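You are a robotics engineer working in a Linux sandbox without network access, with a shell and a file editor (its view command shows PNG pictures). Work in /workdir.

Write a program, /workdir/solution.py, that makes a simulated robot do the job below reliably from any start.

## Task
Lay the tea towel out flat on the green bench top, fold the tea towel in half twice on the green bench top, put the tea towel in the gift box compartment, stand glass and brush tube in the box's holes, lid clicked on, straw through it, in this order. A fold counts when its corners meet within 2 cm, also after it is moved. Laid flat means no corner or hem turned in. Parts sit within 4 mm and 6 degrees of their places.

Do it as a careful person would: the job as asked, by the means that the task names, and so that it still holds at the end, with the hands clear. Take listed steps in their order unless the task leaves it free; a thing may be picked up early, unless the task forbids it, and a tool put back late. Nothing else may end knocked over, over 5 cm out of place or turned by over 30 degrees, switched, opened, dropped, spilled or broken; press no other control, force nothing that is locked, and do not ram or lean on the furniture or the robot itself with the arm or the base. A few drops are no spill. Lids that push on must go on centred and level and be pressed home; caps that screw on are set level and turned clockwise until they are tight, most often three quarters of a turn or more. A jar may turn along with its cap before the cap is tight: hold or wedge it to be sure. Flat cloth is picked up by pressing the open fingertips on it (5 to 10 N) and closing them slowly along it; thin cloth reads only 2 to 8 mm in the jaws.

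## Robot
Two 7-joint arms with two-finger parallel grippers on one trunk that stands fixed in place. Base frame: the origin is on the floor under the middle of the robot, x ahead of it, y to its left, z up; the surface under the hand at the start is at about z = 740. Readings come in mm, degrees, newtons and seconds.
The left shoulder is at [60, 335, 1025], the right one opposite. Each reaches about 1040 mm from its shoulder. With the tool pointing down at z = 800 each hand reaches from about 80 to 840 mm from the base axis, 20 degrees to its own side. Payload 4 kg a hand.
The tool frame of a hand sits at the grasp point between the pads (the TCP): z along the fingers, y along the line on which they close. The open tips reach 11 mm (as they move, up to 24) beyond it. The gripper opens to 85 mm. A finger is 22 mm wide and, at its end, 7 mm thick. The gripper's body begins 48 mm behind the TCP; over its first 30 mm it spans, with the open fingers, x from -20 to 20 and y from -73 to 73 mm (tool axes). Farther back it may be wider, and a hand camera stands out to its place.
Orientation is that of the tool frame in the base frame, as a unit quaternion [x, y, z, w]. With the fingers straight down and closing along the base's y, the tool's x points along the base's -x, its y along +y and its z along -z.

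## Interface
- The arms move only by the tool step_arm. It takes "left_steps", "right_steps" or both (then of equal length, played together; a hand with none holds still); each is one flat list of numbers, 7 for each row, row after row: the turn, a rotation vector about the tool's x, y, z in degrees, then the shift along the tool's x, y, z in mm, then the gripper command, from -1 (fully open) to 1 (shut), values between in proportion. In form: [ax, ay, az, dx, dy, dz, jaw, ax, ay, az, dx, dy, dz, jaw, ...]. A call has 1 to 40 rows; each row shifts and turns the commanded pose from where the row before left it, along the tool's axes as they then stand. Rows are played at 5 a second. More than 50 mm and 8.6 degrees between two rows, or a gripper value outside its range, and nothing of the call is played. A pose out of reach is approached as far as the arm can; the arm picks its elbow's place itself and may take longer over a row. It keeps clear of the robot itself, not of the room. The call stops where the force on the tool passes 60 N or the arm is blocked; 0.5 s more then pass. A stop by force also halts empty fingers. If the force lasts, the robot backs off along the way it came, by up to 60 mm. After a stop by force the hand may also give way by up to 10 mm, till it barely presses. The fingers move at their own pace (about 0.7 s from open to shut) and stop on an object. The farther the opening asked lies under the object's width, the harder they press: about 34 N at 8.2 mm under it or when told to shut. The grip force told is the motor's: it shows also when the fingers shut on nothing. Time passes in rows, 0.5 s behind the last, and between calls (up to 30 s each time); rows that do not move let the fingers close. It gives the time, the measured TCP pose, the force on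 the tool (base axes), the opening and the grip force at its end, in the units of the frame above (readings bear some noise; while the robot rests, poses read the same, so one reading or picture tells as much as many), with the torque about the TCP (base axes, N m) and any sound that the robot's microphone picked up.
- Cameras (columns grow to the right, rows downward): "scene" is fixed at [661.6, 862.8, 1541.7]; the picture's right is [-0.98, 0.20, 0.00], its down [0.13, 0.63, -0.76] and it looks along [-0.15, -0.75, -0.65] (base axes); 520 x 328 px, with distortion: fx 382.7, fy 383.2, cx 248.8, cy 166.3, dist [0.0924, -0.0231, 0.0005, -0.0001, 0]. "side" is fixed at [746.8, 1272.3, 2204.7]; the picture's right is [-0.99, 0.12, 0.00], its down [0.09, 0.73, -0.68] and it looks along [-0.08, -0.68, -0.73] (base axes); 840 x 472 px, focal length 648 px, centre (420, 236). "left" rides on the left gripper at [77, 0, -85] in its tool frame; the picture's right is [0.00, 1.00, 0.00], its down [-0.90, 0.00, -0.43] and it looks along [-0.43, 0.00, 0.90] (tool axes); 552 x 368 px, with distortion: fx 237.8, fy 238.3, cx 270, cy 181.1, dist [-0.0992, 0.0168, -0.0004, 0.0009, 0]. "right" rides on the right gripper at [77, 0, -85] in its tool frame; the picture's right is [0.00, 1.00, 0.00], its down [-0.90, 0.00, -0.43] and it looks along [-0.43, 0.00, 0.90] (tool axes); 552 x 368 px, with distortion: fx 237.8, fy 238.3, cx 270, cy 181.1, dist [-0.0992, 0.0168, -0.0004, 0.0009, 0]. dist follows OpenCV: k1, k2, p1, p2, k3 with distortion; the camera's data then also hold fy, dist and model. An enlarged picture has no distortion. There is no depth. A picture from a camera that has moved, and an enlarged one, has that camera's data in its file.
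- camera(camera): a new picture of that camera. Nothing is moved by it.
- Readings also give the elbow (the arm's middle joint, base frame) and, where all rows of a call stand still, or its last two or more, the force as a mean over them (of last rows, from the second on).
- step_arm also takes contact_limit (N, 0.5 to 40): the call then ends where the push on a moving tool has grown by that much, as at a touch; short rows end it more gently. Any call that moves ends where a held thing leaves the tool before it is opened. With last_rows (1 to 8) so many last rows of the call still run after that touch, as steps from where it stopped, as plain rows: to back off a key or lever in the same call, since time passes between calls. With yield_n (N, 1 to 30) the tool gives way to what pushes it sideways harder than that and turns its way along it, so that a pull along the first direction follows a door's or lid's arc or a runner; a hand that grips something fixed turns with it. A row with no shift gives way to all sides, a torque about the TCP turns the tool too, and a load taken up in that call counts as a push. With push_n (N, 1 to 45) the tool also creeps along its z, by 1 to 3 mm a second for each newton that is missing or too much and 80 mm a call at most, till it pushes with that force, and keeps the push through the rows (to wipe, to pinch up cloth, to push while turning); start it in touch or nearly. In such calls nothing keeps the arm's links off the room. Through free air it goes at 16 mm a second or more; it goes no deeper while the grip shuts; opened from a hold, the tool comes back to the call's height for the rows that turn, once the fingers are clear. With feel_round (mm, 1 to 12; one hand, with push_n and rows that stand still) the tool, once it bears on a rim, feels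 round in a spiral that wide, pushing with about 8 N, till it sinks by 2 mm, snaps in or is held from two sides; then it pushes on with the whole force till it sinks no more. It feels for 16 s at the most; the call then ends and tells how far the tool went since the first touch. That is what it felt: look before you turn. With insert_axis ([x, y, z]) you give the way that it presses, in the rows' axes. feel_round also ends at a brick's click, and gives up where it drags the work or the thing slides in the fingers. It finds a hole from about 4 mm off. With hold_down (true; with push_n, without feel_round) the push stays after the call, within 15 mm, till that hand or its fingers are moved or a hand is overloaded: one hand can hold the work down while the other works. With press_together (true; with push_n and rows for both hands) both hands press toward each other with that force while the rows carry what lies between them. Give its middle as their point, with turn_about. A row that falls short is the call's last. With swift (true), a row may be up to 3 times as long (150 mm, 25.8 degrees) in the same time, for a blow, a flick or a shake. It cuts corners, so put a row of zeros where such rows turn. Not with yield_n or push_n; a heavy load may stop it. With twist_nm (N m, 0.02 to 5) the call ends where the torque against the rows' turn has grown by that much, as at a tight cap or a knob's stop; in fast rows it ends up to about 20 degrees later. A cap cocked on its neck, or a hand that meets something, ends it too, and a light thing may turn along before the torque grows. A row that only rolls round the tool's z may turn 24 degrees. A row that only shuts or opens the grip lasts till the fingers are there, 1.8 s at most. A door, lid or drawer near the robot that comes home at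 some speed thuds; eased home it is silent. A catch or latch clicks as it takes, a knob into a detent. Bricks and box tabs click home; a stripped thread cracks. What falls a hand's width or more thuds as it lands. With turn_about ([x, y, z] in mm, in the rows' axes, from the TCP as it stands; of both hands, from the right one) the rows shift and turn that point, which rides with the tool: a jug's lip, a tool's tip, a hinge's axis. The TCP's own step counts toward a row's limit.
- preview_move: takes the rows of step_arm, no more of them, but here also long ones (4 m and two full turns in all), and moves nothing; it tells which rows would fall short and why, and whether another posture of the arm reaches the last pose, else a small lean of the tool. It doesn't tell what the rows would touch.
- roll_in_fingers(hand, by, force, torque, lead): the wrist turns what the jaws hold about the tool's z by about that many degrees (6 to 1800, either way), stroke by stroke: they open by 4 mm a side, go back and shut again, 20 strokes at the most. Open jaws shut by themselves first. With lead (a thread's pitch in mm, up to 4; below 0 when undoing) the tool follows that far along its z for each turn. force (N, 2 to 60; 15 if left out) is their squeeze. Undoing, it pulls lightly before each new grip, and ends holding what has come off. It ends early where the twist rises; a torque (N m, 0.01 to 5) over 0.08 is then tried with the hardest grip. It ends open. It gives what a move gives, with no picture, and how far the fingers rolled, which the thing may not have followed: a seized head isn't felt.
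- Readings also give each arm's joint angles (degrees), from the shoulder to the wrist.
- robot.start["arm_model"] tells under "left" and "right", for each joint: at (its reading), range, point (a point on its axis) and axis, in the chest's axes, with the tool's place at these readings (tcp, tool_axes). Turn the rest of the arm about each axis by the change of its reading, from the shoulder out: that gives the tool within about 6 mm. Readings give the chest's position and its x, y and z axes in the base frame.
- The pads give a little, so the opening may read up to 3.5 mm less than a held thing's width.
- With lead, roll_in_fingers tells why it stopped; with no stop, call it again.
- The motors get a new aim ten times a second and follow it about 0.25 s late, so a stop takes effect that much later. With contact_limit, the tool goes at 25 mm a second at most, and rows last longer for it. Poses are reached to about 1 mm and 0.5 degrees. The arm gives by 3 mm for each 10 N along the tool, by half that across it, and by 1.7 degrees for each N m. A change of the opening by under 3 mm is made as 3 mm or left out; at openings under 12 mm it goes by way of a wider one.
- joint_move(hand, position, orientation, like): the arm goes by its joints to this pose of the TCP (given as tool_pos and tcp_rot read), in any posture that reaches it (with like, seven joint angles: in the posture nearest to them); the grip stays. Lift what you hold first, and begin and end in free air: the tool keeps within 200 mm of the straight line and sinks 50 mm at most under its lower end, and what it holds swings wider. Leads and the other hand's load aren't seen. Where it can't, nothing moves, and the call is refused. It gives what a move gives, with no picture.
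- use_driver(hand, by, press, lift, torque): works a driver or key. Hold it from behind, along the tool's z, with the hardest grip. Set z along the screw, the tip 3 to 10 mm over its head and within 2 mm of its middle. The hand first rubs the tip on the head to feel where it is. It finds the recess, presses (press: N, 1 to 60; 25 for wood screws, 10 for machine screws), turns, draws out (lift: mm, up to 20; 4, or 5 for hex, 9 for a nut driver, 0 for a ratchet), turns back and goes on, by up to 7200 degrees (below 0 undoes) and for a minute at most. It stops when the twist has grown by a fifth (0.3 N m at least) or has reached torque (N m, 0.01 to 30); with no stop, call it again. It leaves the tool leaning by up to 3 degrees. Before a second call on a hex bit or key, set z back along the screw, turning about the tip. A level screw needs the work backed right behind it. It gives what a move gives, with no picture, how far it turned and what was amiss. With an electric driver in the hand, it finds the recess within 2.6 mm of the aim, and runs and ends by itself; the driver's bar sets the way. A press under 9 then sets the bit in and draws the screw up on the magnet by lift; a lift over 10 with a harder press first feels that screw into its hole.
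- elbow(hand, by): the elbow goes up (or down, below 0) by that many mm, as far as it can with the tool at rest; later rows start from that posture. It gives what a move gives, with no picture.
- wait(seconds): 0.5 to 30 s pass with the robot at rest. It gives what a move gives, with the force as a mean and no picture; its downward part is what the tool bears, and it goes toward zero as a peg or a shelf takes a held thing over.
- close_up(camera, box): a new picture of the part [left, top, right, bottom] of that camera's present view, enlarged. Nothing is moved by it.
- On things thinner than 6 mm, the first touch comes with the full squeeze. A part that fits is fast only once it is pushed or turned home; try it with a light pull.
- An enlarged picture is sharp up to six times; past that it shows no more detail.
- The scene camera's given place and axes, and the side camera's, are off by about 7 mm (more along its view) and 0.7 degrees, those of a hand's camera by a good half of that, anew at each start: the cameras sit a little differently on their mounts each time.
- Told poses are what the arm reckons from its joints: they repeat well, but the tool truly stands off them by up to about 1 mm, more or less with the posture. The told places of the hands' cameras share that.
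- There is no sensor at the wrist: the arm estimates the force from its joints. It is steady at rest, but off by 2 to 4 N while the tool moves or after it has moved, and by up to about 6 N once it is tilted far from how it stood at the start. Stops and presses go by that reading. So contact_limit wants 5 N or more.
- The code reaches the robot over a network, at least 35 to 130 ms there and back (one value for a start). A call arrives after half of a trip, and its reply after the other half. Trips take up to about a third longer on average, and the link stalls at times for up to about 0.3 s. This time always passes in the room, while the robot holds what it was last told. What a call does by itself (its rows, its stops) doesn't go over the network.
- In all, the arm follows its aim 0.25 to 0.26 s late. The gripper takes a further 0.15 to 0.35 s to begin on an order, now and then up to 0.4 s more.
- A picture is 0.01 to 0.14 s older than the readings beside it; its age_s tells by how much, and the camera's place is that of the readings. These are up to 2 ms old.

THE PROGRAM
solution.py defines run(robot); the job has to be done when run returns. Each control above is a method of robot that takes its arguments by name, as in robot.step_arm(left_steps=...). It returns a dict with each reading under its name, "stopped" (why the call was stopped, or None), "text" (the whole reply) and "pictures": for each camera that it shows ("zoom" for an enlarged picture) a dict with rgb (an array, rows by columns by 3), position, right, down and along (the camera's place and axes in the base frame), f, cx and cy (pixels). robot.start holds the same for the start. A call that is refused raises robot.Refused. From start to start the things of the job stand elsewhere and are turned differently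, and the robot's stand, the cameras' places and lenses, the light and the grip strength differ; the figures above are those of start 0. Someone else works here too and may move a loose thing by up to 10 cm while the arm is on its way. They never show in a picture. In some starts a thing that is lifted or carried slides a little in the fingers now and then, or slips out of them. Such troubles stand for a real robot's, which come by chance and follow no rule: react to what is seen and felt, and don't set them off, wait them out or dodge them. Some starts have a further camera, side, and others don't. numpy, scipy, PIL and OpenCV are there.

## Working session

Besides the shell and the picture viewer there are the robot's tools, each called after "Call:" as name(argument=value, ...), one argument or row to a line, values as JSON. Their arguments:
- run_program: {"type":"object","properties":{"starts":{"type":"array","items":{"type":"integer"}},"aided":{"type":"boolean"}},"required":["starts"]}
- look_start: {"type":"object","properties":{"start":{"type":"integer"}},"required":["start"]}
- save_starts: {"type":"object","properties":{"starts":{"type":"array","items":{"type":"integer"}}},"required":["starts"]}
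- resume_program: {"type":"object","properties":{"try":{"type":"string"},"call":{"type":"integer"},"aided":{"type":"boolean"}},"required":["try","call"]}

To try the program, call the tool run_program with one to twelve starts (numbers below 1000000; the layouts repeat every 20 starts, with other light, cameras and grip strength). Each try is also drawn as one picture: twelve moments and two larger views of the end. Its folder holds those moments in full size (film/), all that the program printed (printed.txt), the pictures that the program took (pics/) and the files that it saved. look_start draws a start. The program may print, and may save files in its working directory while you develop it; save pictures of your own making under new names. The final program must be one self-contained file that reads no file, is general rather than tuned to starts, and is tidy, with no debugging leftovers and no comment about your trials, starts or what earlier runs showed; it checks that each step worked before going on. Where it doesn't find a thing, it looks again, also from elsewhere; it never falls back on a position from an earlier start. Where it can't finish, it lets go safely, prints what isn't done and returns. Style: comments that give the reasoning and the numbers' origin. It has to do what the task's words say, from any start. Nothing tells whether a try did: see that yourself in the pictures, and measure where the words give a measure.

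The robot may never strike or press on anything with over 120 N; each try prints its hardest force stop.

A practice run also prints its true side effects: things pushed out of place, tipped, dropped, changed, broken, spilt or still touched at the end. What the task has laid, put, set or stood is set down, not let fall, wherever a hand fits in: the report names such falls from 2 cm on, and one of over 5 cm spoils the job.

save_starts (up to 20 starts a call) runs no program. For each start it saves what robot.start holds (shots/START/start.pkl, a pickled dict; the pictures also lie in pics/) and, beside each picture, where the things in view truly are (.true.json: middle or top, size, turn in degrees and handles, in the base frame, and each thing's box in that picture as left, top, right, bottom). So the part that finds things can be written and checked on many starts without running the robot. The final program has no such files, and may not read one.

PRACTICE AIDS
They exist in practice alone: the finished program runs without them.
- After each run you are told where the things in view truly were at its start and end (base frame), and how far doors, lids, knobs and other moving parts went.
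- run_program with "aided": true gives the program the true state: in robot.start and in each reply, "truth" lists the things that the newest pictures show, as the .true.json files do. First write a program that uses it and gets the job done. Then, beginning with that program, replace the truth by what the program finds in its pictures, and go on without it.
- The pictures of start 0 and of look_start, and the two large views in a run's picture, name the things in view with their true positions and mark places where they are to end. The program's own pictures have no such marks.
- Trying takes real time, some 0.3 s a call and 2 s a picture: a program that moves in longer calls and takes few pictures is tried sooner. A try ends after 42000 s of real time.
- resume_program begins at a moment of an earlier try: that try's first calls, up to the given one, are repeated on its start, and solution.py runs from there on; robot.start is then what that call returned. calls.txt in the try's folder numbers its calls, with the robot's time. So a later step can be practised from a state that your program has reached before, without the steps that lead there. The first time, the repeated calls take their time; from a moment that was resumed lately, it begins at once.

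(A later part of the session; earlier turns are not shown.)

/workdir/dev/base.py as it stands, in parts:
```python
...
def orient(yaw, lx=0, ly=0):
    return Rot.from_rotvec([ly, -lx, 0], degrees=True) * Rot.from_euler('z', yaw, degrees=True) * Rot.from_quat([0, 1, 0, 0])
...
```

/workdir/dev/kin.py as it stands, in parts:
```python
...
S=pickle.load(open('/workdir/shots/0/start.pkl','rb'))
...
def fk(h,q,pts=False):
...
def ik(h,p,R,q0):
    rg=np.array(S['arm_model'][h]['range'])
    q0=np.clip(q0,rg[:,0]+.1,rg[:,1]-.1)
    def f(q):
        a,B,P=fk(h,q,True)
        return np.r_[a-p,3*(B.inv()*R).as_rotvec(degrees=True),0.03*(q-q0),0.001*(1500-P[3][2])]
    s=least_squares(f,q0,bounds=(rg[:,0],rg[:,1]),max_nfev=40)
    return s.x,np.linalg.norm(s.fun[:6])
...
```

```bash
cd /workdir; cat dev/exp7.py; echo -----; cat dev/exp8.py; echo -----; cat dev/dry8.py dev/fake.py dev/kin.py
```

```text
def run(robot):
    try: work(robot)
    except Lost as e: log('LOST', e)
    except Exception:
        import traceback; log('LOST crash', traceback.format_exc())
MATE = {0: 3, 3: 0, 1: 2, 2: 1}
def folds(A, c, y0, T):
    away = aim('right', [400, y0 - 200, 1000], -135, w=85)
    o = np.argsort(c[:, 1]); r = o[:2][np.argsort(c[o[:2], 0])]   # near right, far right
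    s_fold(A, c[r[0], :2], c[r[1], :2], 435, np.array([XE + 345., y0 + 145]), 90, 'f1', lambda c: (c[MATE[r[0]], :2], c[MATE[r[1]], :2]), 2, 'perp', np.array([-3, -9]))
    m = [XE + 240, y0 + 145]
    c = top(A, m, 1060, 'fold1', right=away)
    log('FOLD1', gaps(c, [(r[0], MATE[r[0]]), (r[1], MATE[r[1]])]))
    if CFG['fix1']:
        i = max(r, key=lambda i: np.linalg.norm(c[i] - c[MATE[i]])); g = c[i, :2] + 45 * unit(m - c[i, :2]); e = (c[MATE[i]] - c[i])[:2]
        if np.linalg.norm(e) < 40:
            stroke(A, g, g + e, 0.5, 180); c0 = c
            c = top(A, m, 1060, 'fix1'); log('FIX1', gaps(c, [(r[0], MATE[r[0]]), (r[1], MATE[r[1]])]), 'asked', e, 'top', (c - c0)[i, :2], 'low', (c - c0)[MATE[i], :2])
    sR, sL = [r[0], MATE[r[0]]], [r[1], MATE[r[1]]]
    far = c[sR, :2].mean(0); u = unit(c[sL, :2].mean(0) - far); near = far + 215 * perp(u)
    a = 55; M = np.array([XE + 285., y0 + 10]) + 108 * dirv(a)
    def target(c):
        t = c[sL, :2].mean(0); return t - 216 * dirv(a), t
    s_fold(A, near, far, 290, M, a, 'f2', target, 4, CFG['k2'], np.array([-4, -2]))
    m = M + 72 * perp(dirv(a))
    c = top(A, m, 1020, 'fold2', right=away)
    rep = lambda t: log(t, 'in hem frame', [turn(g, -a).round().astype(int).tolist() for g in gaps(c, [(sR[0], sR[1]), (sL[0], sL[1]), (sR[1], sL[0])])], 'max', int(max(np.linalg.norm(c[i] - c[j]) for i in range(4) for j in range(i))))
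    rep('FOLD2')
    if CFG['fix2']:
        b = dirv(a - 45); s = c[:, :2] @ b; g1 = c[:, :2].mean(0); g1 = g1 + b * (s.min() - g1 @ b + 7 + 2)
        if s.max() - s.min() < 35:
            stroke(A, g1 + b * (s.max() - s.min() + 10), g1, -0.7, a + 45); c = top(A, m, 1020, 'fix2'); rep('FIX2')
    K = T['gift box compartment']; C = np.array(K['top'][:2]); ab = ang(C) + (K['yaw'] + 90 - ang(C)) % 180; dl = ab - a
    pL = c[:, :2].mean(0); pR = pL - 213 * dirv(a)
    got = take_edge(A, lambda k: (pR, pL), 1, (CFG['k3'], CFG['k3']), (-135 - dl / 2, 160 - dl / 2), 'carry'); now(A, 'c_held')
    P = Pair(A); D = P.pose[4]; n0 = perp(dirv(a)); n = perp(dirv(ab))
    P.go([[*(P.pose[:2] + 50 * n0), 110, N, D - 4], [*(P.pose[:2] + 70 * n0), 215, N, N], [*(C + 85 * n), 215, ab, N]], v=32, hold=3); now(A, 'c_hang'); hands(A, 'hang')
    P.go([[*(C + 75 * n), 145, N, N], [*(C - 20 * n), 75, N, N], [*(C - 58 * n), 24, N, D]], v=18); now(A, 'c_over')
    release(A, SH, 7, back={h: turn(got[h][0] - got[h][1], dl) for h in SH}); a = ab
    A.move(left=rel(A, 'left', dz=100), right=rel(A, 'right', dz=100))
    c = top(A, C, 1060, 'box', right=aim('right', [400, -330, 1050], -135, w=85)); rep('BOX')
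def is_flat(c):
    s = [np.linalg.norm(c[i] - c[(i + 1) % 4]) for i in range(4)]
    return OPEN[0] > 0.9 and min(s[0], s[2]) > 270 and min(s[1], s[3]) > 410
def curtain(A, y0, out, D):
    P = Pair(A); xa, xb = (XE + 100, XE + 490) if out else (XE + 500, XE + 80); y = y0 + 217
    P.go([[N, N, 130, N, N], [xa, y, 325, 90, D]], v=40, hold=4); hands(A, 'curtain'); now(A, 'hang')
    P.go([[xa + np.sign(xb - xa) * 20, y, 280, 90, D], [xb, y, 16, 90, D]], v=26); hands(A, 'laid'); now(A, 'laid')
def work(robot):
    global XE
    A = Arms(robot); T = truth(robot.start); L = layout(T)
    CFG.update(side=[17, 26][L % 2], drop=[3, 9][(L // 2) % 2], k2=[(24, 60), (26, 74)][(L // 4) % 2], k3=[(25, 80), (31, 84), (20, 70)][L % 3], fix1=L % 4 in (0, 3), fix2=L % 4 in (1, 3))
    log('layout', L, CFG)
    ymax = lambda b: b['centre'][1] + b['size'][0] / 2 * abs(np.sin(np.radians(b['yaw']))) + b['size'][1] / 2 * abs(np.cos(np.radians(b['yaw'])))
    y0 = max(190, ymax(T['gift box']) + 55, ymax(T['narrow parts tray']) + 55); XE = xe = T['green bench top']['top'][0] - 400; log('y0', y0)
    m = np.array(T['tea towel']['centre'])
    c = top(A, m, 1100, 'heap', right=aim('right', [400, -20, 1050], -90, w=85))
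    i0 = 0; p0 = np.array([xe + 130, y0 + 10]); p1 = np.array([xe + 490, min(y0 + 560, 800)]); a = ang(p1 - p0)
    for it in range(2):
        def f(k):
            cc = now(A) if k else c
            d = unit((cc[i0] - m)[:2]); g = cc[i0, :2] - (22 + 5 * k) * d; return {'left': (g, g, A.near(ang(d) + 180, 170), 58 + 8 * k)}
        grab(A, f, ['left'], 'first')
        mv(A, left=[rel(A, 'left', dz=100), aim('left', [*p0, 1310], a + 180, least=30)], hold=3); now(A, 'hang0')
        mv(A, v=38, left=aim('left', [*p1, 790], a + 180), right=view_aim('right', np.minimum(p1 - 470 * dirv(a), [420, 300]), 1040, a - 180))
        c = now(A, 'tip', ('right', 'left')); i2 = (i0 + 2) % 4; d02 = np.linalg.norm(c[i2] - c[i0]); log('LONG', d02)
        if d02 > 460 or it == 1: break
        release(A, ['left'], 0, 'soft'); m = np.array([*(p1 - 250 * dirv(a)), 0])
        c = top(A, m, 1170, 'long', right=aim('right', [400, -20, 1050], -90, w=85)); i0 = int(np.argmin(c[:, :2] @ dirv(a)))
    def f(k):
        cc = now(A) if k else c
        d = unit((cc[i2] - cc[i0])[:2]); g = cc[i2, :2] - (22 + 5 * k) * d; return {'right': (g, g, ang(d), 58 + 8 * k)}
    grab(A, f, ['right'], 'tip')
    P = Pair(A); D = min(472, P.pose[4] + 12); y = min(y0 + 20 + D / 2, 790 - D / 2)
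    P.go([[N, N, 110, N, N], [xe + 430, y, 270, 90, D]], v=40, hold=2); hands(A, 'diag')
    P.go([[xe + 95, y, 16, 90, D]], v=32)
    release(A, ['left'], 0, 'soft')
    c = top(A, [xe + 210, y], 1170, 'diag'); i1 = MATE[i2]
    def f(k):
        cc = now(A) if k else c; e = unit((cc[i2] - cc[i1])[:2])
        return {'left': spot(cc[i1, :2], e, -perp(e), 'perp', k, 240)}
    grab(A, f, ['left'], 'third')
    D = 435 - CFG['side'] - 30 - 3
    curtain(A, y0, True, D); release(A, SH, 0, 'soft')
    away = aim('right', [xe + 150, y0 - 150, 1000], -135, w=85)
    c = top(A, [xe + 370, y0 + 217], 1170, 'pass1', right=away); out = False
    for it in range(3):
        def f(k):
            cc = now(A) if k else c; o = np.argsort(cc[:, 0]); o = o[2:] if out else o[:2]; o = o[np.argsort(cc[o, 1])]
            return cc[o[0], :2], cc[o[1], :2]
        got = take_edge(A, f, 1 if out else -1, ('perp', 'perp'), (-90, 270), 'edge'); now(A, 'held')
        D2 = Pair(A).pose[4] - 1; log('D', D2)
        curtain(A, y0, out, D2); release(A, SH, 0, 'soft', back={h: got[h][0] - got[h][1] for h in SH})
        c = top(A, [xe + (370 if out else 200), y0 + 217], 1170, 'pass%d' % (it + 2), right=away)
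        if not out and is_flat(c): break
        out = not out
    log('FLAT', is_flat(c))
    folds(A, c, y0, T)
-----
def run(robot):
    try: work(robot)
    except Lost as e: log('LOST', e)
    except Exception:
        import traceback; log('LOST crash', traceback.format_exc())
MATE = {0: 3, 3: 0, 1: 2, 2: 1}
class Hold:
    """hands on one line; pose = middle xy, fingertip height, heading of the line, spacing, tilt toward its left"""
    def __init__(s, A, hs, b=None):
        s.A = A; s.hs = list(hs); T = {h: tip_at(A, h) for h in hs}; m = np.mean(list(T.values()), 0); D = 0
        if len(s.hs) == 2: d = (T['left'] - T['right'])[:2]; b = ang(d); D = np.linalg.norm(d)
        s.pose = np.array([*m[:2], m[2] - 740, b, D, 0]); s.off = {h: A.at[h][3] - b for h in hs}; s.least = {h: 0 for h in hs}
    def aims(s, p, w=0, up=0):
        out = {}
        for h in s.hs:
            sg = 1 if h == 'left' else -1; g = p[:2] + sg * p[4] / 2 * dirv(p[3]); lean = p[5] * perp(dirv(p[3]))
            if p[4]: lean = lean - sg * dirv(p[3]) * np.clip((190 - p[4]) / 4.5, 0, 20)
            lean = lean + lean_for(h, np.array([*g, 764 + p[2]]) - 309.5 * np.r_[np.sin(np.radians(lean)), np.cos(np.radians(np.linalg.norm(lean))) * -1 + 1], g - SH[h][:2], s.least[h] * (p[2] > 120))
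            a = tip_aim(h, g, p[2], p[3] + s.off[h], w, lean); a[:3] -= up * orient(*a[3:6]).apply([0, 0, 1]); out[h] = a
        return out
    def go(s, poses, v=45, hold=0):
        P = {h: [] for h in s.hs}
        for p, vv in zip(poses, v if np.ndim(v) else [v] * len(poses)):
            p = np.where(np.isnan(p), s.pose, p); d = p - s.pose
            n = int(np.ceil(max(1e-6, (np.linalg.norm(d[:3]) + abs(np.radians(d[3])) * p[4] / 2 + abs(d[4]) / 2) / vv, abs(d[3]) / 7, abs(d[5]) / 7)))
            for i in range(1, n + 1):
                for h, a in s.aims(s.pose + d * i / n).items(): P[h].append(a)
            s.pose = p
        return mv(s.A, v=49, hold=hold, **P)
    def let_go(s):
        seq = [(0, 0, 26), (26, 2, 26), (26, 6, 26), (26, 20, 26), (26, 45, 26), (26, 85, 26)]
        P = {h: [] for h in s.hs}
        for w, up, wj in seq:
            for h, a in s.aims(s.pose, w, up).items(): a[6] = wj; P[h].append(a)
        s.A.move(**P)
        s.A.move(**{h: rel(s.A, h, dz=50) for h in s.hs})
def lay(A, P, end, b, sg, free, tag, floor=0, rim=False):
    """drag the hanging cloth down so that the grip ends at end, travelling to the left (sg=1) or right of heading b"""
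    t = sg * perp(dirv(b)); T = -sg * CFG['tilt']; D = P.pose[4] - 2 * (P.pose[4] > 0)
    at = lambda back, z, tilt: [*(end - back * t), z + floor, b, D, tilt]
    if rim:
        P.go([[N, N, free + 85, N, D, 0], at(rim + 35, free + 80, 0), at(rim + 35, free + 15, 0)], v=36, hold=3); now(A, tag + '_hang'); hands(A, 'hang')
        P.go([at(rim - 25, free + 10, 0), at(free * .55, free * .55, T * .5), at(25, 30, T), at(0, 13, T)], v=22)
    else:
        P.go([[N, N, free + 35, N, D, 0], at(free + CFG['more'], free + 30, 0)], v=36, hold=3); now(A, tag + '_hang'); hands(A, 'hang')
        P.go([at(free + CFG['more'] - 60, free - 25, 0), at(free * .5, free * .45, T * .5), at(20, 24, T), at(0, 12, T)], v=22)
    now(A, tag + '_laid'); P.let_go()
def report(tag, c, pairs, b):
    log(tag, 'gaps along/across crease', [turn((c[i] - c[j])[:2], -b).round().astype(int).tolist() for i, j in pairs], 'max', int(max(np.linalg.norm(c[i] - c[j]) for i, j in pairs)))
def near_yaw(a, y): return y + (a - y + 90) % 180 - 90
ALL = [(0, 1), (0, 2), (0, 3), (1, 2), (1, 3), (2, 3)]
def folds(A, c, y0, T, ref):
    V = CFG['V']; away = aim('right', [400, y0 - 200, 1000], -135, w=85)
    o = np.argsort(c[:, 0]); nr, fr = [s[np.argsort(c[s, 1])] for s in (o[:2], o[2:])]
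    Lx, Ly = (435, 290) if V == 3 else (290, 435); tr = nr if ref == 'near' else fr
    u = unit((c[tr[1]] - c[tr[0]])[:2]); b = ang(u); m = c[tr, :2].mean(0) + perp(u) * Lx / 2 * (-1 if ref == 'near' else 1)
    log('middle', m, 'mean', c.mean(0))
    g = {'right': m - (Ly / 2 - 22) * u, 'left': m + (Ly / 2 - 22) * u}; W = CFG['W1']
    grab(A, lambda k: {h: (g[h], g[h], near_yaw(b, -90 if h == 'right' else 270), W + 8 * k) for h in SH}, SH, 'f1'); now(A, 'f1_held')
    P = Hold(A, SH); free = Lx / 2 - W / 2
    if V == 1: b = 90; end = np.array([XE + 110., y0 + 217]); sg = 1
    else: b = 10; end = np.array([XE + 40 + Ly / 2, y0 + 45 + Ly * .09]); sg = -1
    lay(A, P, end, b, sg, free, 'f1'); t = sg * perp(dirv(b)); m = end - t * (free - W / 2) / 2
    c = top(A, m + [30, 0], 1130, 'fold1', right=away); report('FOLD1', c, [(nr[0], fr[0]), (nr[1], fr[1])], b)
    pR, pL = c[[nr[0], fr[0]], :2].mean(0), c[[nr[1], fr[1]], :2].mean(0); u = unit(pL - pR); t = sg * perp(u); hem = (pR + pL) / 2; wide = Lx / 2 - 6; W = CFG['W2']
    if V == 1:
        hs = ['left']; g = {'left': hem + t * wide * CFG['across']}; b0 = near_yaw(ang(t), 180); yaw = {'left': b0}; b = b0; sg = -1 if perp(dirv(b))[1] < 0 else 1
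        end = np.array([XE + 190., y0 + 290])
    else:
        hs = SH; g = {'left': hem + 18 * t, 'right': hem + (wide - 18) * t}; b0 = None; yaw = {h: near_yaw(ang(t), -90 if h == 'right' else 270) for h in SH}; b = 90; sg = 1
        end = np.array([XE + 270., y0 + 30 + wide / 2])
    CFG['apart'] = np.clip((190 - wide + 36) / 4.5, 0, 20) * (V > 1)
    grab(A, lambda k: {h: (g[h], g[h], yaw[h], W) for h in hs}, hs, 'f2', thick=CFG['th2']); now(A, 'f2_held')
    P = Hold(A, hs, b0); free = Ly / 2 - W / 2
    lay(A, P, end, b, sg, free, 'f2'); t = sg * perp(dirv(b)); m = end - t * (free - W / 2) / 2
    c = top(A, m + [20, 0], 1040, 'fold2', right=away); report('FOLD2', c, ALL, b)
    u = dirv(b); s = (c[:, :2].mean(0) - end) @ u
    crease = c[:, :2].mean(0) + t * (Ly / 2 - 8) - np.sign(s) * u * wide / 2; W = CFG['W3']
    K = T['gift box compartment']; C = np.array(K['top'][:2]); long = V < 3
    tb = dirv(K['yaw'] + 90 * long); tb = tb * np.sign(tb @ (([60, 335] if V == 1 else [60, 0]) - C)); dl = (ang(tb) - ang(t) + 180) % 360 - 180
    if V > 1 and not -10 < b + dl < 170: tb = -tb; dl = (ang(tb) - ang(t) + 180) % 360 - 180
    def sp(k):
        out = {}
        for h in hs:
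            p = crease + (u * (wide / 2 - 20) * (1 if h == 'left' else -1) if V > 1 else 0); g0 = p - t * (W / 2 - 14)
            out[h] = (g0, g0 - t * (W / 2 - 4), near_yaw(b, {'right': -90, 'left': 270}[h] if V > 1 else 180 - dl / 2), W)
        return out
    grab(A, sp, hs, 'carry', rise=7); now(A, 'c_held')
    P = Hold(A, hs, b); free = Ly / 2 - (W - 14); room = 280 if long else 218; rim = free + (room - Ly / 2) / 2 + 5
    lay(A, P, C + tb * (rim - room / 2), b + dl, sg, free, 'c', floor=8, rim=rim)
    c = top(A, C, 1060, 'box', right=aim('right', [400, -330, 1050], -135, w=85)); report('BOX', c, ALL, b + dl)
def is_flat(c):
    s = [np.linalg.norm(c[i] - c[(i + 1) % 4]) for i in range(4)]
    return OPEN[0] > 0.9 and min(s[0], s[2]) > 270 and min(s[1], s[3]) > 410
def curtain(A, y0, out, D, long=True):
    P = Hold(A, SH); y = y0 + (217 if long else 145); H = 262 if long else 407
    if out:
        P.least['right'] = 25
        P.go([[N, N, H * .5, N, N, 0], [XE + 70, y, H + 55, 90, D, 0], [XE - 35, y, H + 45, 90, D, 0], [XE - 35, y, H - 45, 90, D, 0]], v=38, hold=3); hands(A, 'curtain'); now(A, 'hang')
        P.go([[XE + 60, y, H - 60, 90, D, 0], [XE + H + 45, y, 16, 90, D, 0]], v=26)
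    else:
        P.go([[N, N, 130, N, N, 0], [XE + 470, y, 325, 90, D, 0]], v=40, hold=4); hands(A, 'curtain'); now(A, 'hang')
        P.go([[XE + 450, y, 280, 90, D, 0], [XE + 70, y, 16, 90, D, 0]], v=26)
    hands(A, 'laid'); now(A, 'laid')
def work(robot):
    global XE
    A = Arms(robot); T = truth(robot.start); L = layout(T)
    V, k = {1: (3, 0), 7: (3, 1), 10: (3, 2), 5: (3, 3), 8: (2, 0), 9: (2, 1), 12: (2, 2), 14: (2, 3), 2: (1, 0), 3: (1, 1), 6: (1, 2), 13: (1, 3)}[L]
    CFG.update(V=V, side=24, drop=10, tilt=[35, 35, 35, 15][k], more=70, W1=[46, 62][k % 2], W2=[84, 66][k // 2], th2=[1.5, 0][k % 2], across=[.5, .55, .45, .5][k], W3=[80, 62][(k + 1) // 2 % 2], r1=['press', 'press', 'soft', 'press'][k], apart=0)
    log('layout', L, CFG)
    ymax = lambda b: b['centre'][1] + b['size'][0] / 2 * abs(np.sin(np.radians(b['yaw']))) + b['size'][1] / 2 * abs(np.cos(np.radians(b['yaw'])))
    y0 = max(190, ymax(T['gift box']) + 55, ymax(T['narrow parts tray']) + 55); XE = xe = T['green bench top']['top'][0] - 400; log('y0', y0)
    m = np.array(T['tea towel']['centre'])
    c = top(A, m, 1100, 'heap', right=aim('right', [400, -20, 1050], -90, w=85))
    i0 = 0; p0 = np.array([xe + 130, y0 + 10]); p1 = np.array([xe + 490, min(y0 + 560, 800)]); a = ang(p1 - p0)
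    def f(k):
        cc = now(A) if k else c
        d = unit((cc[i0] - m)[:2]); g = cc[i0, :2] - (22 + 5 * k) * d; return {'left': (g, g, A.near(ang(d) + 180, 170), 58 + 8 * k)}
    grab(A, f, ['left'], 'first')
    mv(A, left=[rel(A, 'left', dz=100), aim('left', [*p0, 1310], a + 180, least=30)], hold=3)
    mv(A, v=38, left=aim('left', [*p1, 790], a + 180), right=view_aim('right', np.minimum(p1 - 470 * dirv(a), [420, 300]), 1040, a - 180))
    c = now(A, 'tip', ('right', 'left')); i2 = (i0 + 2) % 4; d02 = np.linalg.norm(c[i2] - c[i0]); log('LONG', d02)
    def f(k):
        cc = now(A) if k else c
        d = unit((cc[i2] - cc[i0])[:2]); g = cc[i2, :2] - (18 + 5 * k) * d; return {'right': (g, g, ang(d), 58 + 8 * k)}
    grab(A, f, ['right'], 'tip')
    P = Pair(A); D = min(472, P.pose[4] + 12); y = min(y0 + 20 + D / 2, 790 - D / 2)
    P.go([[N, N, 110, N, N], [xe + 430, y, 270, 90, D]], v=40, hold=2); hands(A, 'diag')
    P.go([[xe + 95, y, 16, 90, D]], v=32)
    release(A, ['left'], 0, 'soft')
    c = top(A, [xe + 210, y], 1170, 'diag'); i1 = MATE[i2]
    def f(k):
        cc = now(A) if k else c; e = unit((cc[i2] - cc[i1])[:2])
        return {'left': spot(cc[i1, :2], e, -perp(e), 'perp', k, 240)}
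    got = grab(A, f, ['left'], 'third')
    curtain(A, y0, True, 435 - CFG['side'] - 30 - 3); release(A, SH, 0, CFG['r1'], back={'left': np.array([22., 0]), 'right': np.zeros(2)})
    away = aim('right', [xe + 150, y0 - 150, 1000], -135, w=85)
    c = top(A, [xe + 190, y0 + 217], 1170, 'pass1', right=away); ref = 'near'; log('FLAT1', is_flat(c))
    if V == 3:
        o = np.argsort(c[:, 1])[:2]; o = o[np.argsort(c[o, 0])]; o = np.argsort(c[:, 0])[:2]; o = o[np.argsort(c[o, 1])]
        r = np.argsort(c[:, 1])[:2]; r = r[np.argsort(c[r, 0])]
        got = take_edge(A, lambda k: (c[r[0], :2], c[r[1], :2]), 1, ('perp', 'perp'), (-150, 150), 'short')
        P = Hold(A, SH); P.go([[N, P.pose[1] + 100, 230, N, N, 0], [XE + 200, y0 + 145, 460, 90, N, 0]], v=38)
        curtain(A, y0, True, P.pose[4] - 2, False); release(A, SH, 0, 'press', back={h: np.array([22., 0]) for h in SH})
        c = top(A, [xe + 280, y0 + 145], 1230, 'pass2', right=away); log('FLAT2', is_flat(c))
    elif not is_flat(c):
        o = np.argsort(c[:, 0])[:2]; o = o[np.argsort(c[o, 1])]
        got = take_edge(A, lambda k: (c[o[0], :2], c[o[1], :2]), -1, ('perp', 'perp'), (-90, 270), 'edge')
        curtain(A, y0, False, Pair(A).pose[4] - 1); release(A, SH, 0, 'press', back={h: got[h][0] - got[h][1] for h in SH})
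        c = top(A, [xe + 200, y0 + 217], 1170, 'pass2', right=away); ref = 'far'; log('FLAT2', is_flat(c))
    folds(A, c, y0, T, ref)
-----
import sys; sys.path.insert(0,'/workdir/dev')
from fake import *
import os; os.chdir('/tmp')
import solution as S_
f=Fake(int(sys.argv[1]))
S_.save=lambda n,r:r
f.seq=[]; last={}
def Y0():
    return float([l for l in open('log.txt') if l.startswith('y0')][0].split()[1])
def setc(tag):
    y0=Y0(); V=S_.CFG['V']; c=None; d=np.array([0,y0-230,0])
    if tag=='tip': c=np.array([[730, 800, 773], [353, 566, 741], [450, 370, 741], [303, 441, 741]])+d
    if tag=='diag': c=np.array([[289, 744, 754], [529, 599, 742], [310, 226, 756], [441, 415, 741]])+d
    if tag in('pass1','pass2'): c=np.array([[270, 665, 741], [560, 660, 742], [560, 230, 741], [270, 230, 747]])+d
    if tag=='pass2' and V==3: c=np.array([[270, 520, 741], [270, 230, 742], [705, 230, 741], [705, 520, 747]])+d
    if tag in('fold1','fold2'):
        end,b,sg,free=last['a']; u=S_.dirv(b); t=sg*S_.perp(u); hem=end-t*free; Lx,Ly=(435,290) if V==3 else (290,435)
        c0=np.array(f.T['tea towel']['own_corners'])
        if tag=='fold1': c=np.array([[*(hem+u*Ly/2*np.sign(p[1]-c0[:,1].mean())),741] for p in c0])
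        else: c=np.array([[*(hem+u*Lx/4),741]]*4)
    if c is not None: f.T['tea towel']['own_corners']=c.tolist()
    f.T['tea towel']['lies_open']=1 if len(sys.argv)<3 else .5
rt,rn,rl=S_.top,S_.now,S_.lay
f.st['pictures']={'zoom':{'rgb':None}}
S_.top=lambda A,c,z,tag,**o:(setc(tag),print(tag),rt(A,c,z,tag,**o))[2]
S_.now=lambda A,tag=None,*a:(setc(tag),rn(A,tag,*a))[1]
S_.lay=lambda A,P,end,b,sg,free,tag,**k:(last.update(a=(end,b,sg,free)),rl(A,P,end,b,sg,free,tag,**k))[1]
if os.path.exists('log.txt'): os.remove('log.txt')
S_.run(f); print(open('log.txt').read())
"""dry run: checks rows and reach with the kinematic model; truth is static"""
import sys, pickle, json, numpy as np
sys.path.insert(0,'/workdir/dev'); sys.path.insert(0,'/workdir')
from kin import *
class Fake:
    class Refused(Exception): pass
    def __init__(s,i,things=None):
        s.start=pickle.load(open(f'/workdir/shots/{i}/start.pkl','rb')); T={}
        for c in s.start['pictures']:
            for t in json.load(open(f'/workdir/shots/{i}/pics/000_{c}.true.json'))['things']: T[t['name']]=t
        s.start['truth']=list(T.values()); s.T=T; s.st=dict(s.start)
        s.p={h:(np.array(s.st[h+'_tool_pos']),Rot.from_quat(s.st[h+'_tcp_rot'])) for h in('left','right')}
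    def step_arm(s,**k):
        for h in s.p:
            if h+'_steps' in k:
                R_=np.reshape(k[h+'_steps'],(-1,7)); assert len(R_)<=40; p,R=s.p[h]; q=np.array(s.st[h+'_joint angles'])
                for i,r in enumerate(R_):
                    assert np.linalg.norm(r[:3])<=8.6 and np.linalg.norm(r[3:6])<=50,r
                    p=p+R.apply(r[3:6]); R=R*Rot.from_rotvec(r[:3],degrees=True)
                    if i%4==3 or i==len(R_)-1:
                        q,e=ik(h,p,R,q)
                        if e>2: print('unreachable',h,p.round(),e.round(),q.round())
                s.st[h+'_gripper_width']=max(3,(1-R_[-1][6])*42.5)
                s.p[h]=p,R; s.st[h+'_tool_pos']=p.round(1).tolist(); s.st[h+'_tcp_rot']=R.as_quat().tolist(); s.st[h+'_joint angles']=q.tolist()
        s.st['time_s']+=len(R_)*.2+.6
        return dict(s.st)
    def camera(s,**k):
        s.T['tea towel']['own_corners']=s.seq.pop(0) if s.seq else s.T['tea towel']['own_corners']
        return dict(s.st)
    def close_up(s,**k): return dict(s.st)
import numpy as np, pickle
from scipy.spatial.transform import Rotation as Rot
from scipy.optimize import least_squares
S=pickle.load(open('/workdir/shots/0/start.pkl','rb'))
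CH=np.array(S['chest position'])
def fk(h,q,pts=False):
    m=S['arm_model'][h]; R=np.eye(3); t=np.zeros(3); P=[]
    for a,p,ax,qi in zip(m['at'],m['point'],m['axis'],q):
        p=np.array(p); ax=np.array(ax)/np.linalg.norm(ax)
        P.append(R@p+t+CH)
        r=Rot.from_rotvec(ax*np.radians(qi-a)).as_matrix()
        t=t+R@(p-r@p); R=R@r
    out=R@np.array(m['tcp'])+t+CH, Rot.from_matrix(R@np.array(m['tool_axes']).T)
    return (*out,np.array(P)) if pts else out
def ik(h,p,R,q0):
    rg=np.array(S['arm_model'][h]['range'])
    q0=np.clip(q0,rg[:,0]+.1,rg[:,1]-.1)
    def f(q):
        a,B,P=fk(h,q,True)
        return np.r_[a-p,3*(B.inv()*R).as_rotvec(degrees=True),0.03*(q-q0),0.001*(1500-P[3][2])]
    s=least_squares(f,q0,bounds=(rg[:,0],rg[:,1]),max_nfev=40)
    return s.x,np.linalg.norm(s.fun[:6])
if __name__=='__main__':
    for h,q,p in [('left',[-120.4,31.2,-139.6,92.1,48.3,35.0,154.1],[521.7,421.8,1447.3]),('right',[-45.9,89.2,-84.9,102.1,-44.6,45.0,128.4],[519.7,-100.5,1149.9])]:
        print(fk(h,q)[0],p)
    def orient(yaw,az=0,lean=0):
        a=np.radians(az)
        return Rot.from_rotvec(np.radians(lean)*np.array([np.sin(a),-np.cos(a),0]))*Rot.from_euler('z',yaw,degrees=True)*Rot.from_quat([0,1,0,0])
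    def run(h,W):
        q=np.array(S['arm_model'][h]['at']); prev=np.r_[S[h+'_tool_pos'],0,0,0]
        for w in W:
            w=np.array(w,float)
            for k in np.linspace(0,1,9)[1:]:
                u=prev+(w-prev)*k; u[4]=w[4] if w[5] else prev[4]
                q,e=ik(h,u[:3],orient(*u[3:]),q)
            prev=w; print(h,w,'err %.1f'%e,q.round(),fk(h,q,True)[2][3].round())
    run('left',[[450,450,1000,180,0,25],[500,520,764,220,0,0],[400,330,1300,270,0,30],[430,800,790,270,0,0],[650,800,1020,270,0,0],[300,800,770,270,0,0],[550,680,764,270,0,0],[660,730,1060,270,0,0],[290,730,764,270,0,0],[290,600,764,270,0,0],[400,300,764,270,0,0]])
    run('right',[[400,100,1000,-90,90,20],[400,330,764,-90,90,25],[650,330,1020,-90,90,50],[300,330,770,-90,90,20],[660,325,1060,-90,90,50],[580,325,764,-90,90,35],[430,325,900,-90,90,35],[290,325,764,-90,90,35]])
```

```bash
cd /workdir; for d in runs/011_start*; do echo "== $d $(grep -m1 layout $d/log.txt | cut -c1-260 | sed "s/.*'V'/V/")"; grep -E "FLAT|FOLD|BOX|LOST|PINCH (f2|carry)" $d/log.txt | cut -c1-170; done
```

```text
== runs/011_start1 V: 3, 'side': 24, 'drop': 10, 'tilt': 35, 'W1': 46, 'W2': 84, 'th2': 1.5, 'across': 0.5, 'W3': 80, 'r1': 'press', 'apart': 0}
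FLAT1 True
FLAT2 True
FOLD1 gaps along/across crease [[-8, 5], [-7, 6]] max 10
PINCH f2 left OK W 84 lean [1, -3] F 10.5 w 4.0 21.8 Fxy [0.0, -1.6] dt 3.3
PINCH f2 right OK W 84 lean [-1, 3] F 6.4 w 4.7 14.7 Fxy [0.5, 0.1] dt 3.3
FOLD2 gaps along/across crease [[7, 11], [18, 31], [3, 28], [11, 20], [-4, 17], [-15, -3]] max 35
PINCH carry left OK W 80 lean [7, -3] F 9.5 w 13.0 18.4 Fxy [0.1, -0.6] dt 3.0
PINCH carry right OK W 80 lean [7, 3] F 9.0 w 3.6 21.6 Fxy [-0.5, 0.2] dt 3.0
BOX gaps along/across crease [[18, -18], [36, 15], [14, 15], [18, 33], [-4, 33], [-22, 0]] max 39
== runs/011_start10 V: 3, 'side': 24, 'drop': 10, 'tilt': 35, 'W1': 46, 'W2': 66, 'th2': 1.5, 'across': 0.45, 'W3': 62, 'r1': 'soft', 'apart': 0}
FLAT1 True
FLAT2 True
FOLD1 gaps along/across crease [[-5, 5], [-7, 2]] max 7
PINCH f2 left OK W 66 lean [0, -3] F 8.6 w 4.9 26.3 Fxy [-1.3, 1.3] dt 2.9
PINCH f2 right OK W 66 lean [-1, 3] F 7.3 w 5.9 5.7 Fxy [-0.9, -0.9] dt 2.9
FOLD2 gaps along/across crease [[-20, -11], [-16, 11], [-2, 10], [4, 22], [18, 21], [14, -1]] max 28
PINCH carry left OK W 62 lean [9, -3] F 7.9 w 3.5 41.9 Fxy [0.2, 1.4] dt 3.3
PINCH carry right OK W 62 lean [8, 3] F 6.6 w 3.8 42.1 Fxy [-2.3, -0.3] dt 3.3
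BOX gaps along/across crease [[-26, -43], [-11, 1], [-5, 0], [15, 44], [21, 43], [6, -2]] max 50
== runs/011_start12 V: 2, 'side': 24, 'drop': 10, 'tilt': 35, 'W1': 46, 'W2': 66, 'th2': 1.5, 'across': 0.45, 'W3': 62, 'r1': 'soft', 'apart': 0}
FLAT1 True
FOLD1 gaps along/across crease [[9, -2], [8, 2]] max 10
PINCH f2 left OK W 66 lean [3, -19] F 10.4 w 3.9 27.5 Fxy [0.4, -0.5] dt 2.8
PINCH f2 right OK W 66 lean [-3, 19] F 6.7 w 4.5 7.4 Fxy [1.3, 2.3] dt 2.8
FOLD2 gaps along/across crease [[5, 2], [-8, -1], [-12, -27], [-13, -3], [-17, -29], [-4, -26]] max 33
PINCH carry left OK W 62 lean [8, -20] F 13.3 w 3.6 27.2 Fxy [-0.8, -0.8] dt 2.8
PINCH carry right OK W 62 lean [9, 19] F 7.1 w 3.3 27.6 Fxy [3.0, 3.9] dt 2.8
BOX gaps along/across crease [[27, 18], [-24, 13], [-25, -7], [-51, -4], [-52, -24], [-1, -20]] max 57
== runs/011_start13 V: 1, 'side': 24, 'drop': 10, 'tilt': 15, 'W1': 62, 'W2': 66, 'th2': 0, 'across': 0.5, 'W3': 80, 'r1': 'press', 'apart': 0}
FLAT1 False
FLAT2 True
FOLD1 gaps along/across crease [[7, -3], [10, 2]] max 11
PINCH f2 left OK W 66 lean [0, 0] F 11.9 w 3.7 5.4 Fxy [-1.3, -0.8] dt 2.8
FOLD2 gaps along/across crease [[10, 58], [41, 11], [38, 16], [31, -47], [28, -42], [-3, 5]] max 59
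PINCH carry left OK W 80 lean [0, -7] F 7.2 w 3.1 25.2 Fxy [-1.7, -0.4] dt 3.2
BOX gaps along/across crease [[1, 21], [27, -12], [4, -13], [26, -33], [3, -34], [-22, -1]] max 42
== runs/011_start14 V: 2, 'side': 24, 'drop': 10, 'tilt': 15, 'W1': 62, 'W2': 66, 'th2': 0, 'across': 0.5, 'W3': 80, 'r1': 'press', 'apart': 0}
FLAT1 False
FLAT2 True
FOLD1 gaps along/across crease [[14, 14], [28, 21]] max 35
PINCH f2 left OK W 66 lean [3, -19] F 10.1 w 6.6 23.1 Fxy [0.4, -0.5] dt 3.4
PINCH f2 right OK W 66 lean [-3, 19] F 2.5 w 2.3 36.6 Fxy [-0.1, -3.2] dt 3.4
FOLD2 gaps along/across crease [[42, -16], [22, -3], [-28, -62], [-20, 13], [-70, -46], [-50, -59]] max 84
PINCH carry left OK W 80 lean [7, -19] F 9.6 w 3.5 37.0 Fxy [0.3, -0.9] dt 3.0
PINCH carry right OK W 80 lean [7, 19] F 5.8 w 3.1 37.1 Fxy [0.9, -1.1] dt 3.0
BOX gaps along/across crease [[57, -8], [34, 8], [-13, -36], [-23, 16], [-69, -28], [-47, -44]] max 75
== runs/011_start2 V: 1, 'side': 24, 'drop': 10, 'tilt': 35, 'W1': 46, 'W2': 84, 'th2': 1.5, 'across': 0.5, 'W3': 80, 'r1': 'press', 'apart': 0}
FLAT1 False
FLAT2 True
FOLD1 gaps along/across crease [[-5, 3], [0, 2]] max 5
PINCH f2 left OK W 84 lean [0, 0] F 9.7 w 3.6 36.2 Fxy [0.0, -0.8] dt 3.2
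FOLD2 gaps along/across crease [[0, 6], [-10, -2], [-22, -12], [-10, -8], [-22, -18], [-12, -10]] max 29
PINCH carry left OK W 80 lean [0, -7] F 5.8 w 3.6 35.8 Fxy [0.3, -1.8] dt 3.5
BOX gaps along/across crease [[-39, -6], [27, 23], [6, 1], [66, 28], [46, 7], [-20, -22]] max 72
== runs/011_start3 V: 1, 'side': 24, 'drop': 10, 'tilt': 35, 'W1': 62, 'W2': 84, 'th2': 0, 'across': 0.55, 'W3': 62, 'r1': 'press', 'apart': 0}
FLAT1 False
FLAT2 True
FOLD1 gaps along/across crease [[18, 49], [9, 0]] max 54
PINCH f2 left OK W 84 lean [0, 0] F 12.2 w 6.4 16.4 Fxy [-0.4, 1.4] dt 3.2
FOLD2 gaps along/across crease [[60, 20], [131, -1], [102, -5], [71, -20], [42, -24], [-29, -4]] max 131
PINCH carry left OK W 62 lean [0, -9] F 4.4 w 4.1 3.8 Fxy [0.0, 0.0] dt 2.8
BOX gaps along/across crease [[26, 12], [115, -7], [97, -8], [89, -19], [70, -20], [-19, -1]] max 115
== runs/011_start5 V: 3, 'side': 24, 'drop': 10, 'tilt': 15, 'W1': 62, 'W2': 66, 'th2': 0, 'across': 0.5, 'W3': 80, 'r1': 'press', 'apart': 0}
FLAT1 False
FLAT2 False
FOLD1 gaps along/across crease [[15, 160], [31, 154]] max 172
PINCH f2 left OK W 66 lean [1, -3] F 11.0 w 2.3 12.8 Fxy [-3.1, -1.2] dt 2.8
PINCH f2 right MISS W 66 lean [-1, 3] F 6.0 w 0.0 27.7 Fxy [-1.0, -0.4] dt 2.8
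PINCH f2 right MISS W 66 lean [0, 0] F 2.9 w 0.0 26.5 Fxy [-2.7, -0.2] dt 2.8
PINCH f2 right MISS W 66 lean [0, 0] F 3.9 w 0.0 26.8 Fxy [0.4, -0.8] dt 2.8
LOST no grip f2
== runs/011_start6 V: 1, 'side': 24, 'drop': 10, 'tilt': 35, 'W1': 46, 'W2': 66, 'th2': 1.5, 'across': 0.45, 'W3': 62, 'r1': 'soft', 'apart': 0}
FLAT1 True
FOLD1 gaps along/across crease [[6, 4], [9, -1]] max 9
PINCH f2 left OK W 66 lean [0, 0] F 6.8 w 3.8 7.9 Fxy [0.2, -0.7] dt 2.8
FOLD2 gaps along/across crease [[2, 25], [17, -1], [3, 0], [15, -26], [1, -25], [-14, 1]] max 29
PINCH carry left OK W 62 lean [1, -8] F 6.0 w 3.8 35.7 Fxy [0.6, 0.6] dt 3.6
BOX gaps along/across crease [[7, 1], [32, -9], [-10, -11], [25, -10], [-17, -12], [-42, -2]] max 54
== runs/011_start7 V: 3, 'side': 24, 'drop': 10, 'tilt': 35, 'W1': 62, 'W2': 84, 'th2': 0, 'across': 0.55, 'W3': 62, 'r1': 'press', 'apart': 0}
FLAT1 False
LOST no grip short
== runs/011_start8 V: 2, 'side': 24, 'drop': 10, 'tilt': 35, 'W1': 46, 'W2': 84, 'th2': 1.5, 'across': 0.5, 'W3': 80, 'r1': 'press', 'apart': 0}
FLAT1 True
FOLD1 gaps along/across crease [[15, -1], [8, 2]] max 17
PINCH f2 left OK W 84 lean [3, -19] F 9.5 w 5.5 4.2 Fxy [-0.8, 2.1] dt 3.2
PINCH f2 right OK W 84 lean [-4, 19] F 5.2 w 4.0 27.7 Fxy [-0.3, 0.9] dt 3.2
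FOLD2 gaps along/across crease [[9, -1], [-9, -9], [1, -33], [-18, -8], [-8, -32], [10, -24]] max 33
PINCH carry left OK W 80 lean [7, -19] F 12.5 w 6.8 21.1 Fxy [-1.3, -1.1] dt 3.0
PINCH carry right OK W 80 lean [7, 19] F 7.7 w 14.1 26.2 Fxy [-0.1, 0.4] dt 3.0
BOX gaps along/across crease [[4, 0], [-21, -5], [19, 30], [-25, -5], [15, 30], [40, 35]] max 54
== runs/011_start9 V: 2, 'side': 24, 'drop': 10, 'tilt': 35, 'W1': 62, 'W2': 84, 'th2': 0, 'across': 0.55, 'W3': 62, 'r1': 'press', 'apart': 0}
FLAT1 False
FLAT2 False
FOLD1 gaps along/across crease [[20, 3], [29, -47]] max 56
PINCH f2 left OK W 84 lean [3, -20] F 13.6 w 4.8 23.4 Fxy [-0.6, -0.7] dt 3.3
PINCH f2 right OK W 84 lean [-4, 23] F 5.2 w 9.3 21.8 Fxy [1.0, 1.2] dt 3.3
FOLD2 gaps along/across crease [[-42, -31], [-16, -19], [-25, -49], [26, 12], [17, -18], [-9, -30]] max 55
PINCH carry left OK W 62 lean [9, -20] F 11.9 w 11.7 18.9 Fxy [0.9, -0.7] dt 3.3
PINCH carry right OK W 62 lean [8, 19] F 7.1 w 2.7 24.0 Fxy [0.0, 2.0] dt 3.3
BOX gaps along/across crease [[18, 1], [35, 9], [-5, -21], [16, 8], [-23, -22], [-40, -30]] max 49
```

```bash
cd /workdir; for s in 6 2 12; do echo == $s; grep -n -E "close_up" runs/011_start$s/calls.txt | cut -c1-110; grep -E "^(y0|fold1|FOLD1)" -A1 runs/011_start$s/log.txt | cut -c1-220; done; head -5 runs/011_start6/calls.txt | cut -c1-200
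python3 - <<'E'
import sys; sys.path.insert(0,'/workdir/dev')
from kin import *
exec(open('/workdir/dev/base.py').read())
print(S['arm_model']['left']['range'])
def run(h,W):
    q=np.array(S['arm_model'][h]['at']); prev=np.r_[S[h+'_tool_pos'],0,0,0]
    for w in W:
        w=np.array(w,float)
        for k in np.linspace(0,1,9)[1:]:
            u=prev+(w-prev)*k
            q,e=ik(h,u[:3],orient(*u[3:]),q)
        prev=w; print(h,w,'err %.1f'%e,q.round(),fk(h,q,True)[2][3].round())
for yaw in (90,270):
    print(yaw)
    run('left',[[450,500,1000,180,0,0],[330,640,760,180,0,0],[200,640,850,yaw,30,0],[170,640,735,yaw,57,0],[205,640,750,yaw,57,0],[105,640,870,yaw,45,0],[250,640,930,yaw,0,0],[370,640,890,yaw,-25,0],[475,640,770,yaw,-50,0]])
E
```

```text
== 6
2:2 5.3 s close_up
16:16 43.0 s close_up
27:27 66.5 s close_up
39:39 86.4 s close_up
51:51 106.7 s close_up
63:63 130.8 s close_up
y0 293.4
heap t 5.2 real 14
--
fold1 t 86.3 real 821
   towel [[467, 730, 741], [466, 721, 744], [488, 290, 746], [484, 296, 743]] open 0.51 top 763.0 sides [9, 431, 7, 434] diag 440 425
FOLD1 gaps along/across crease [[6, 4], [9, -1]] max 9
PINCH f2 left OK W 66 lean [0, 0] F 6.8 w 3.8 7.9 Fxy [0.2, -0.7] dt 2.8
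== 2
2:2 5.3 s close_up
16:16 41.0 s close_up
26:26 65.1 s close_up
36:36 87.2 s close_up
48:48 106.7 s close_up
60:60 125.8 s close_up
72:72 151.1 s close_up
y0 340.3
heap t 5.2 real 13
--
fold1 t 106.6 real 883
   towel [[478, 774, 741], [480, 774, 745], [486, 342, 749], [483, 337, 749]] open 0.51 top 755.0 sides [4, 432, 5, 437] diag 432 437
FOLD1 gaps along/across crease [[-5, 3], [0, 2]] max 5
PINCH f2 left OK W 84 lean [0, 0] F 9.7 w 3.6 36.2 Fxy [0.0, -0.8] dt 3.2
== 12
2:2 5.3 s close_up
16:16 39.2 s close_up
26:26 63.1 s close_up
38:38 85.0 s close_up
50:50 107.6 s close_up
62:62 132.6 s close_up
y0 232.5
heap t 5.2 real 15
--
fold1 t 85.0 real 760
   towel [[679, 480, 742], [671, 477, 741], [242, 403, 742], [251, 403, 747]] open 0.52 top 748.0 sides [8, 435, 10, 434] diag 443 426
FOLD1 gaps along/across crease [[9, -2], [8, 2]] max 10
PINCH f2 left OK W 66 lean [3, -19] F 10.4 w 3.9 27.5 Fxy [0.4, -0.5] dt 2.8
1 5.2 s step_arm
2 5.3 s close_up
3 7.8 s step_arm
4 8.8 s step_arm
5 11.9 s step_arm
[[-175.0, 175.0], [-126.0, 126.0], [-175.0, 175.0], [2.0, 145.0], [-175.0, 175.0], [-117.0, 117.0], [-175.0, 175.0]]
90
left [ 450.  500. 1000.  180.    0.    0.] err 0.0 [-19.  18.   6.  93.  -2.  69.  26.] [ 183.  379. 1424.]
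left [330. 640. 760. 180.   0.   0.] err 0.0 [-46.  39.   4. 113.  -5.  27.  54.] [ 241.  528. 1349.]
left [200. 640. 850.  90.  30.   0.] err 0.0 [-136.   44.  -64.  129.   22.   25.  152.] [-156.  524. 1330.]
left [170. 640. 735.  90.  57.   0.] err 0.0 [-157.   89.  -59.  121.   37.   28.  175.] [-330.  488. 1037.]
left [205. 640. 750.  90.  57.   0.] err 0.0 [-151.   85.  -58.  125.   33.   20.  175.] [-309.  528. 1065.]
left [105. 640. 870.  90.  45.   0.] err 0.0 [-163.   62.  -73.  122.   20.   43.  174.] [-295.  425. 1230.]
left [250. 640. 930.  90.   0.   0.] err 0.0 [-100.   26.  -56.  110.   25.   57.  122.] [  22.  503. 1407.]
left [370. 640. 890.  90. -25.   0.] err 0.0 [-56.  47. -39.  81.  37.  87. 100.] [ 225.  589. 1312.]
left [475. 640. 770.  90. -50.   0.] err 1.5 [-23.  85.  13.  23.  11. 117. 121.] [ 443.  501. 1062.]
270
left [ 450.  500. 1000.  180.    0.    0.] err 0.0 [-19.  18.   6.  93.  -2.  69.  26.] [ 183.  379. 1424.]
left [330. 640. 760. 180.   0.   0.] err 0.0 [-46.  39.   4. 113.  -5.  27.  54.] [ 241.  528. 1349.]
left [200. 640. 850. 270.  30.   0.] err 0.0 [-98.  26.  -6. 130. -50.  37.  46.] [  30.  510. 1404.]
left [170. 640. 735. 270.  57.   0.] err 0.0 [-125.   64.  -12.  122.  -60.   44.   90.] [-163.  635. 1209.]
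left [205. 640. 750. 270.  57.   0.] err 0.0 [-122.   63.  -15.  126.  -67.   42.   92.] [-143.  643. 1220.]
left [105. 640. 870. 270.  45.   0.] err 0.0 [-122.   33.   -3.  123.  -45.   58.   65.] [ -65.  524. 1377.]
left [250. 640. 930. 270.   0.   0.] err 0.0 [-59.  16.  -0. 112.   0.  53. -31.] [ 114.  430. 1430.]
left [370. 640. 890. 270. -25.   0.] err 0.0 [-33.  41.   3.  82.  13.  78. -59.] [ 287.  486. 1343.]
left [475. 640. 770. 270. -50.   0.] err 1.3 [-22.  85.  20.  22.   5. 117. -57.] [ 446.  493. 1059.]
```

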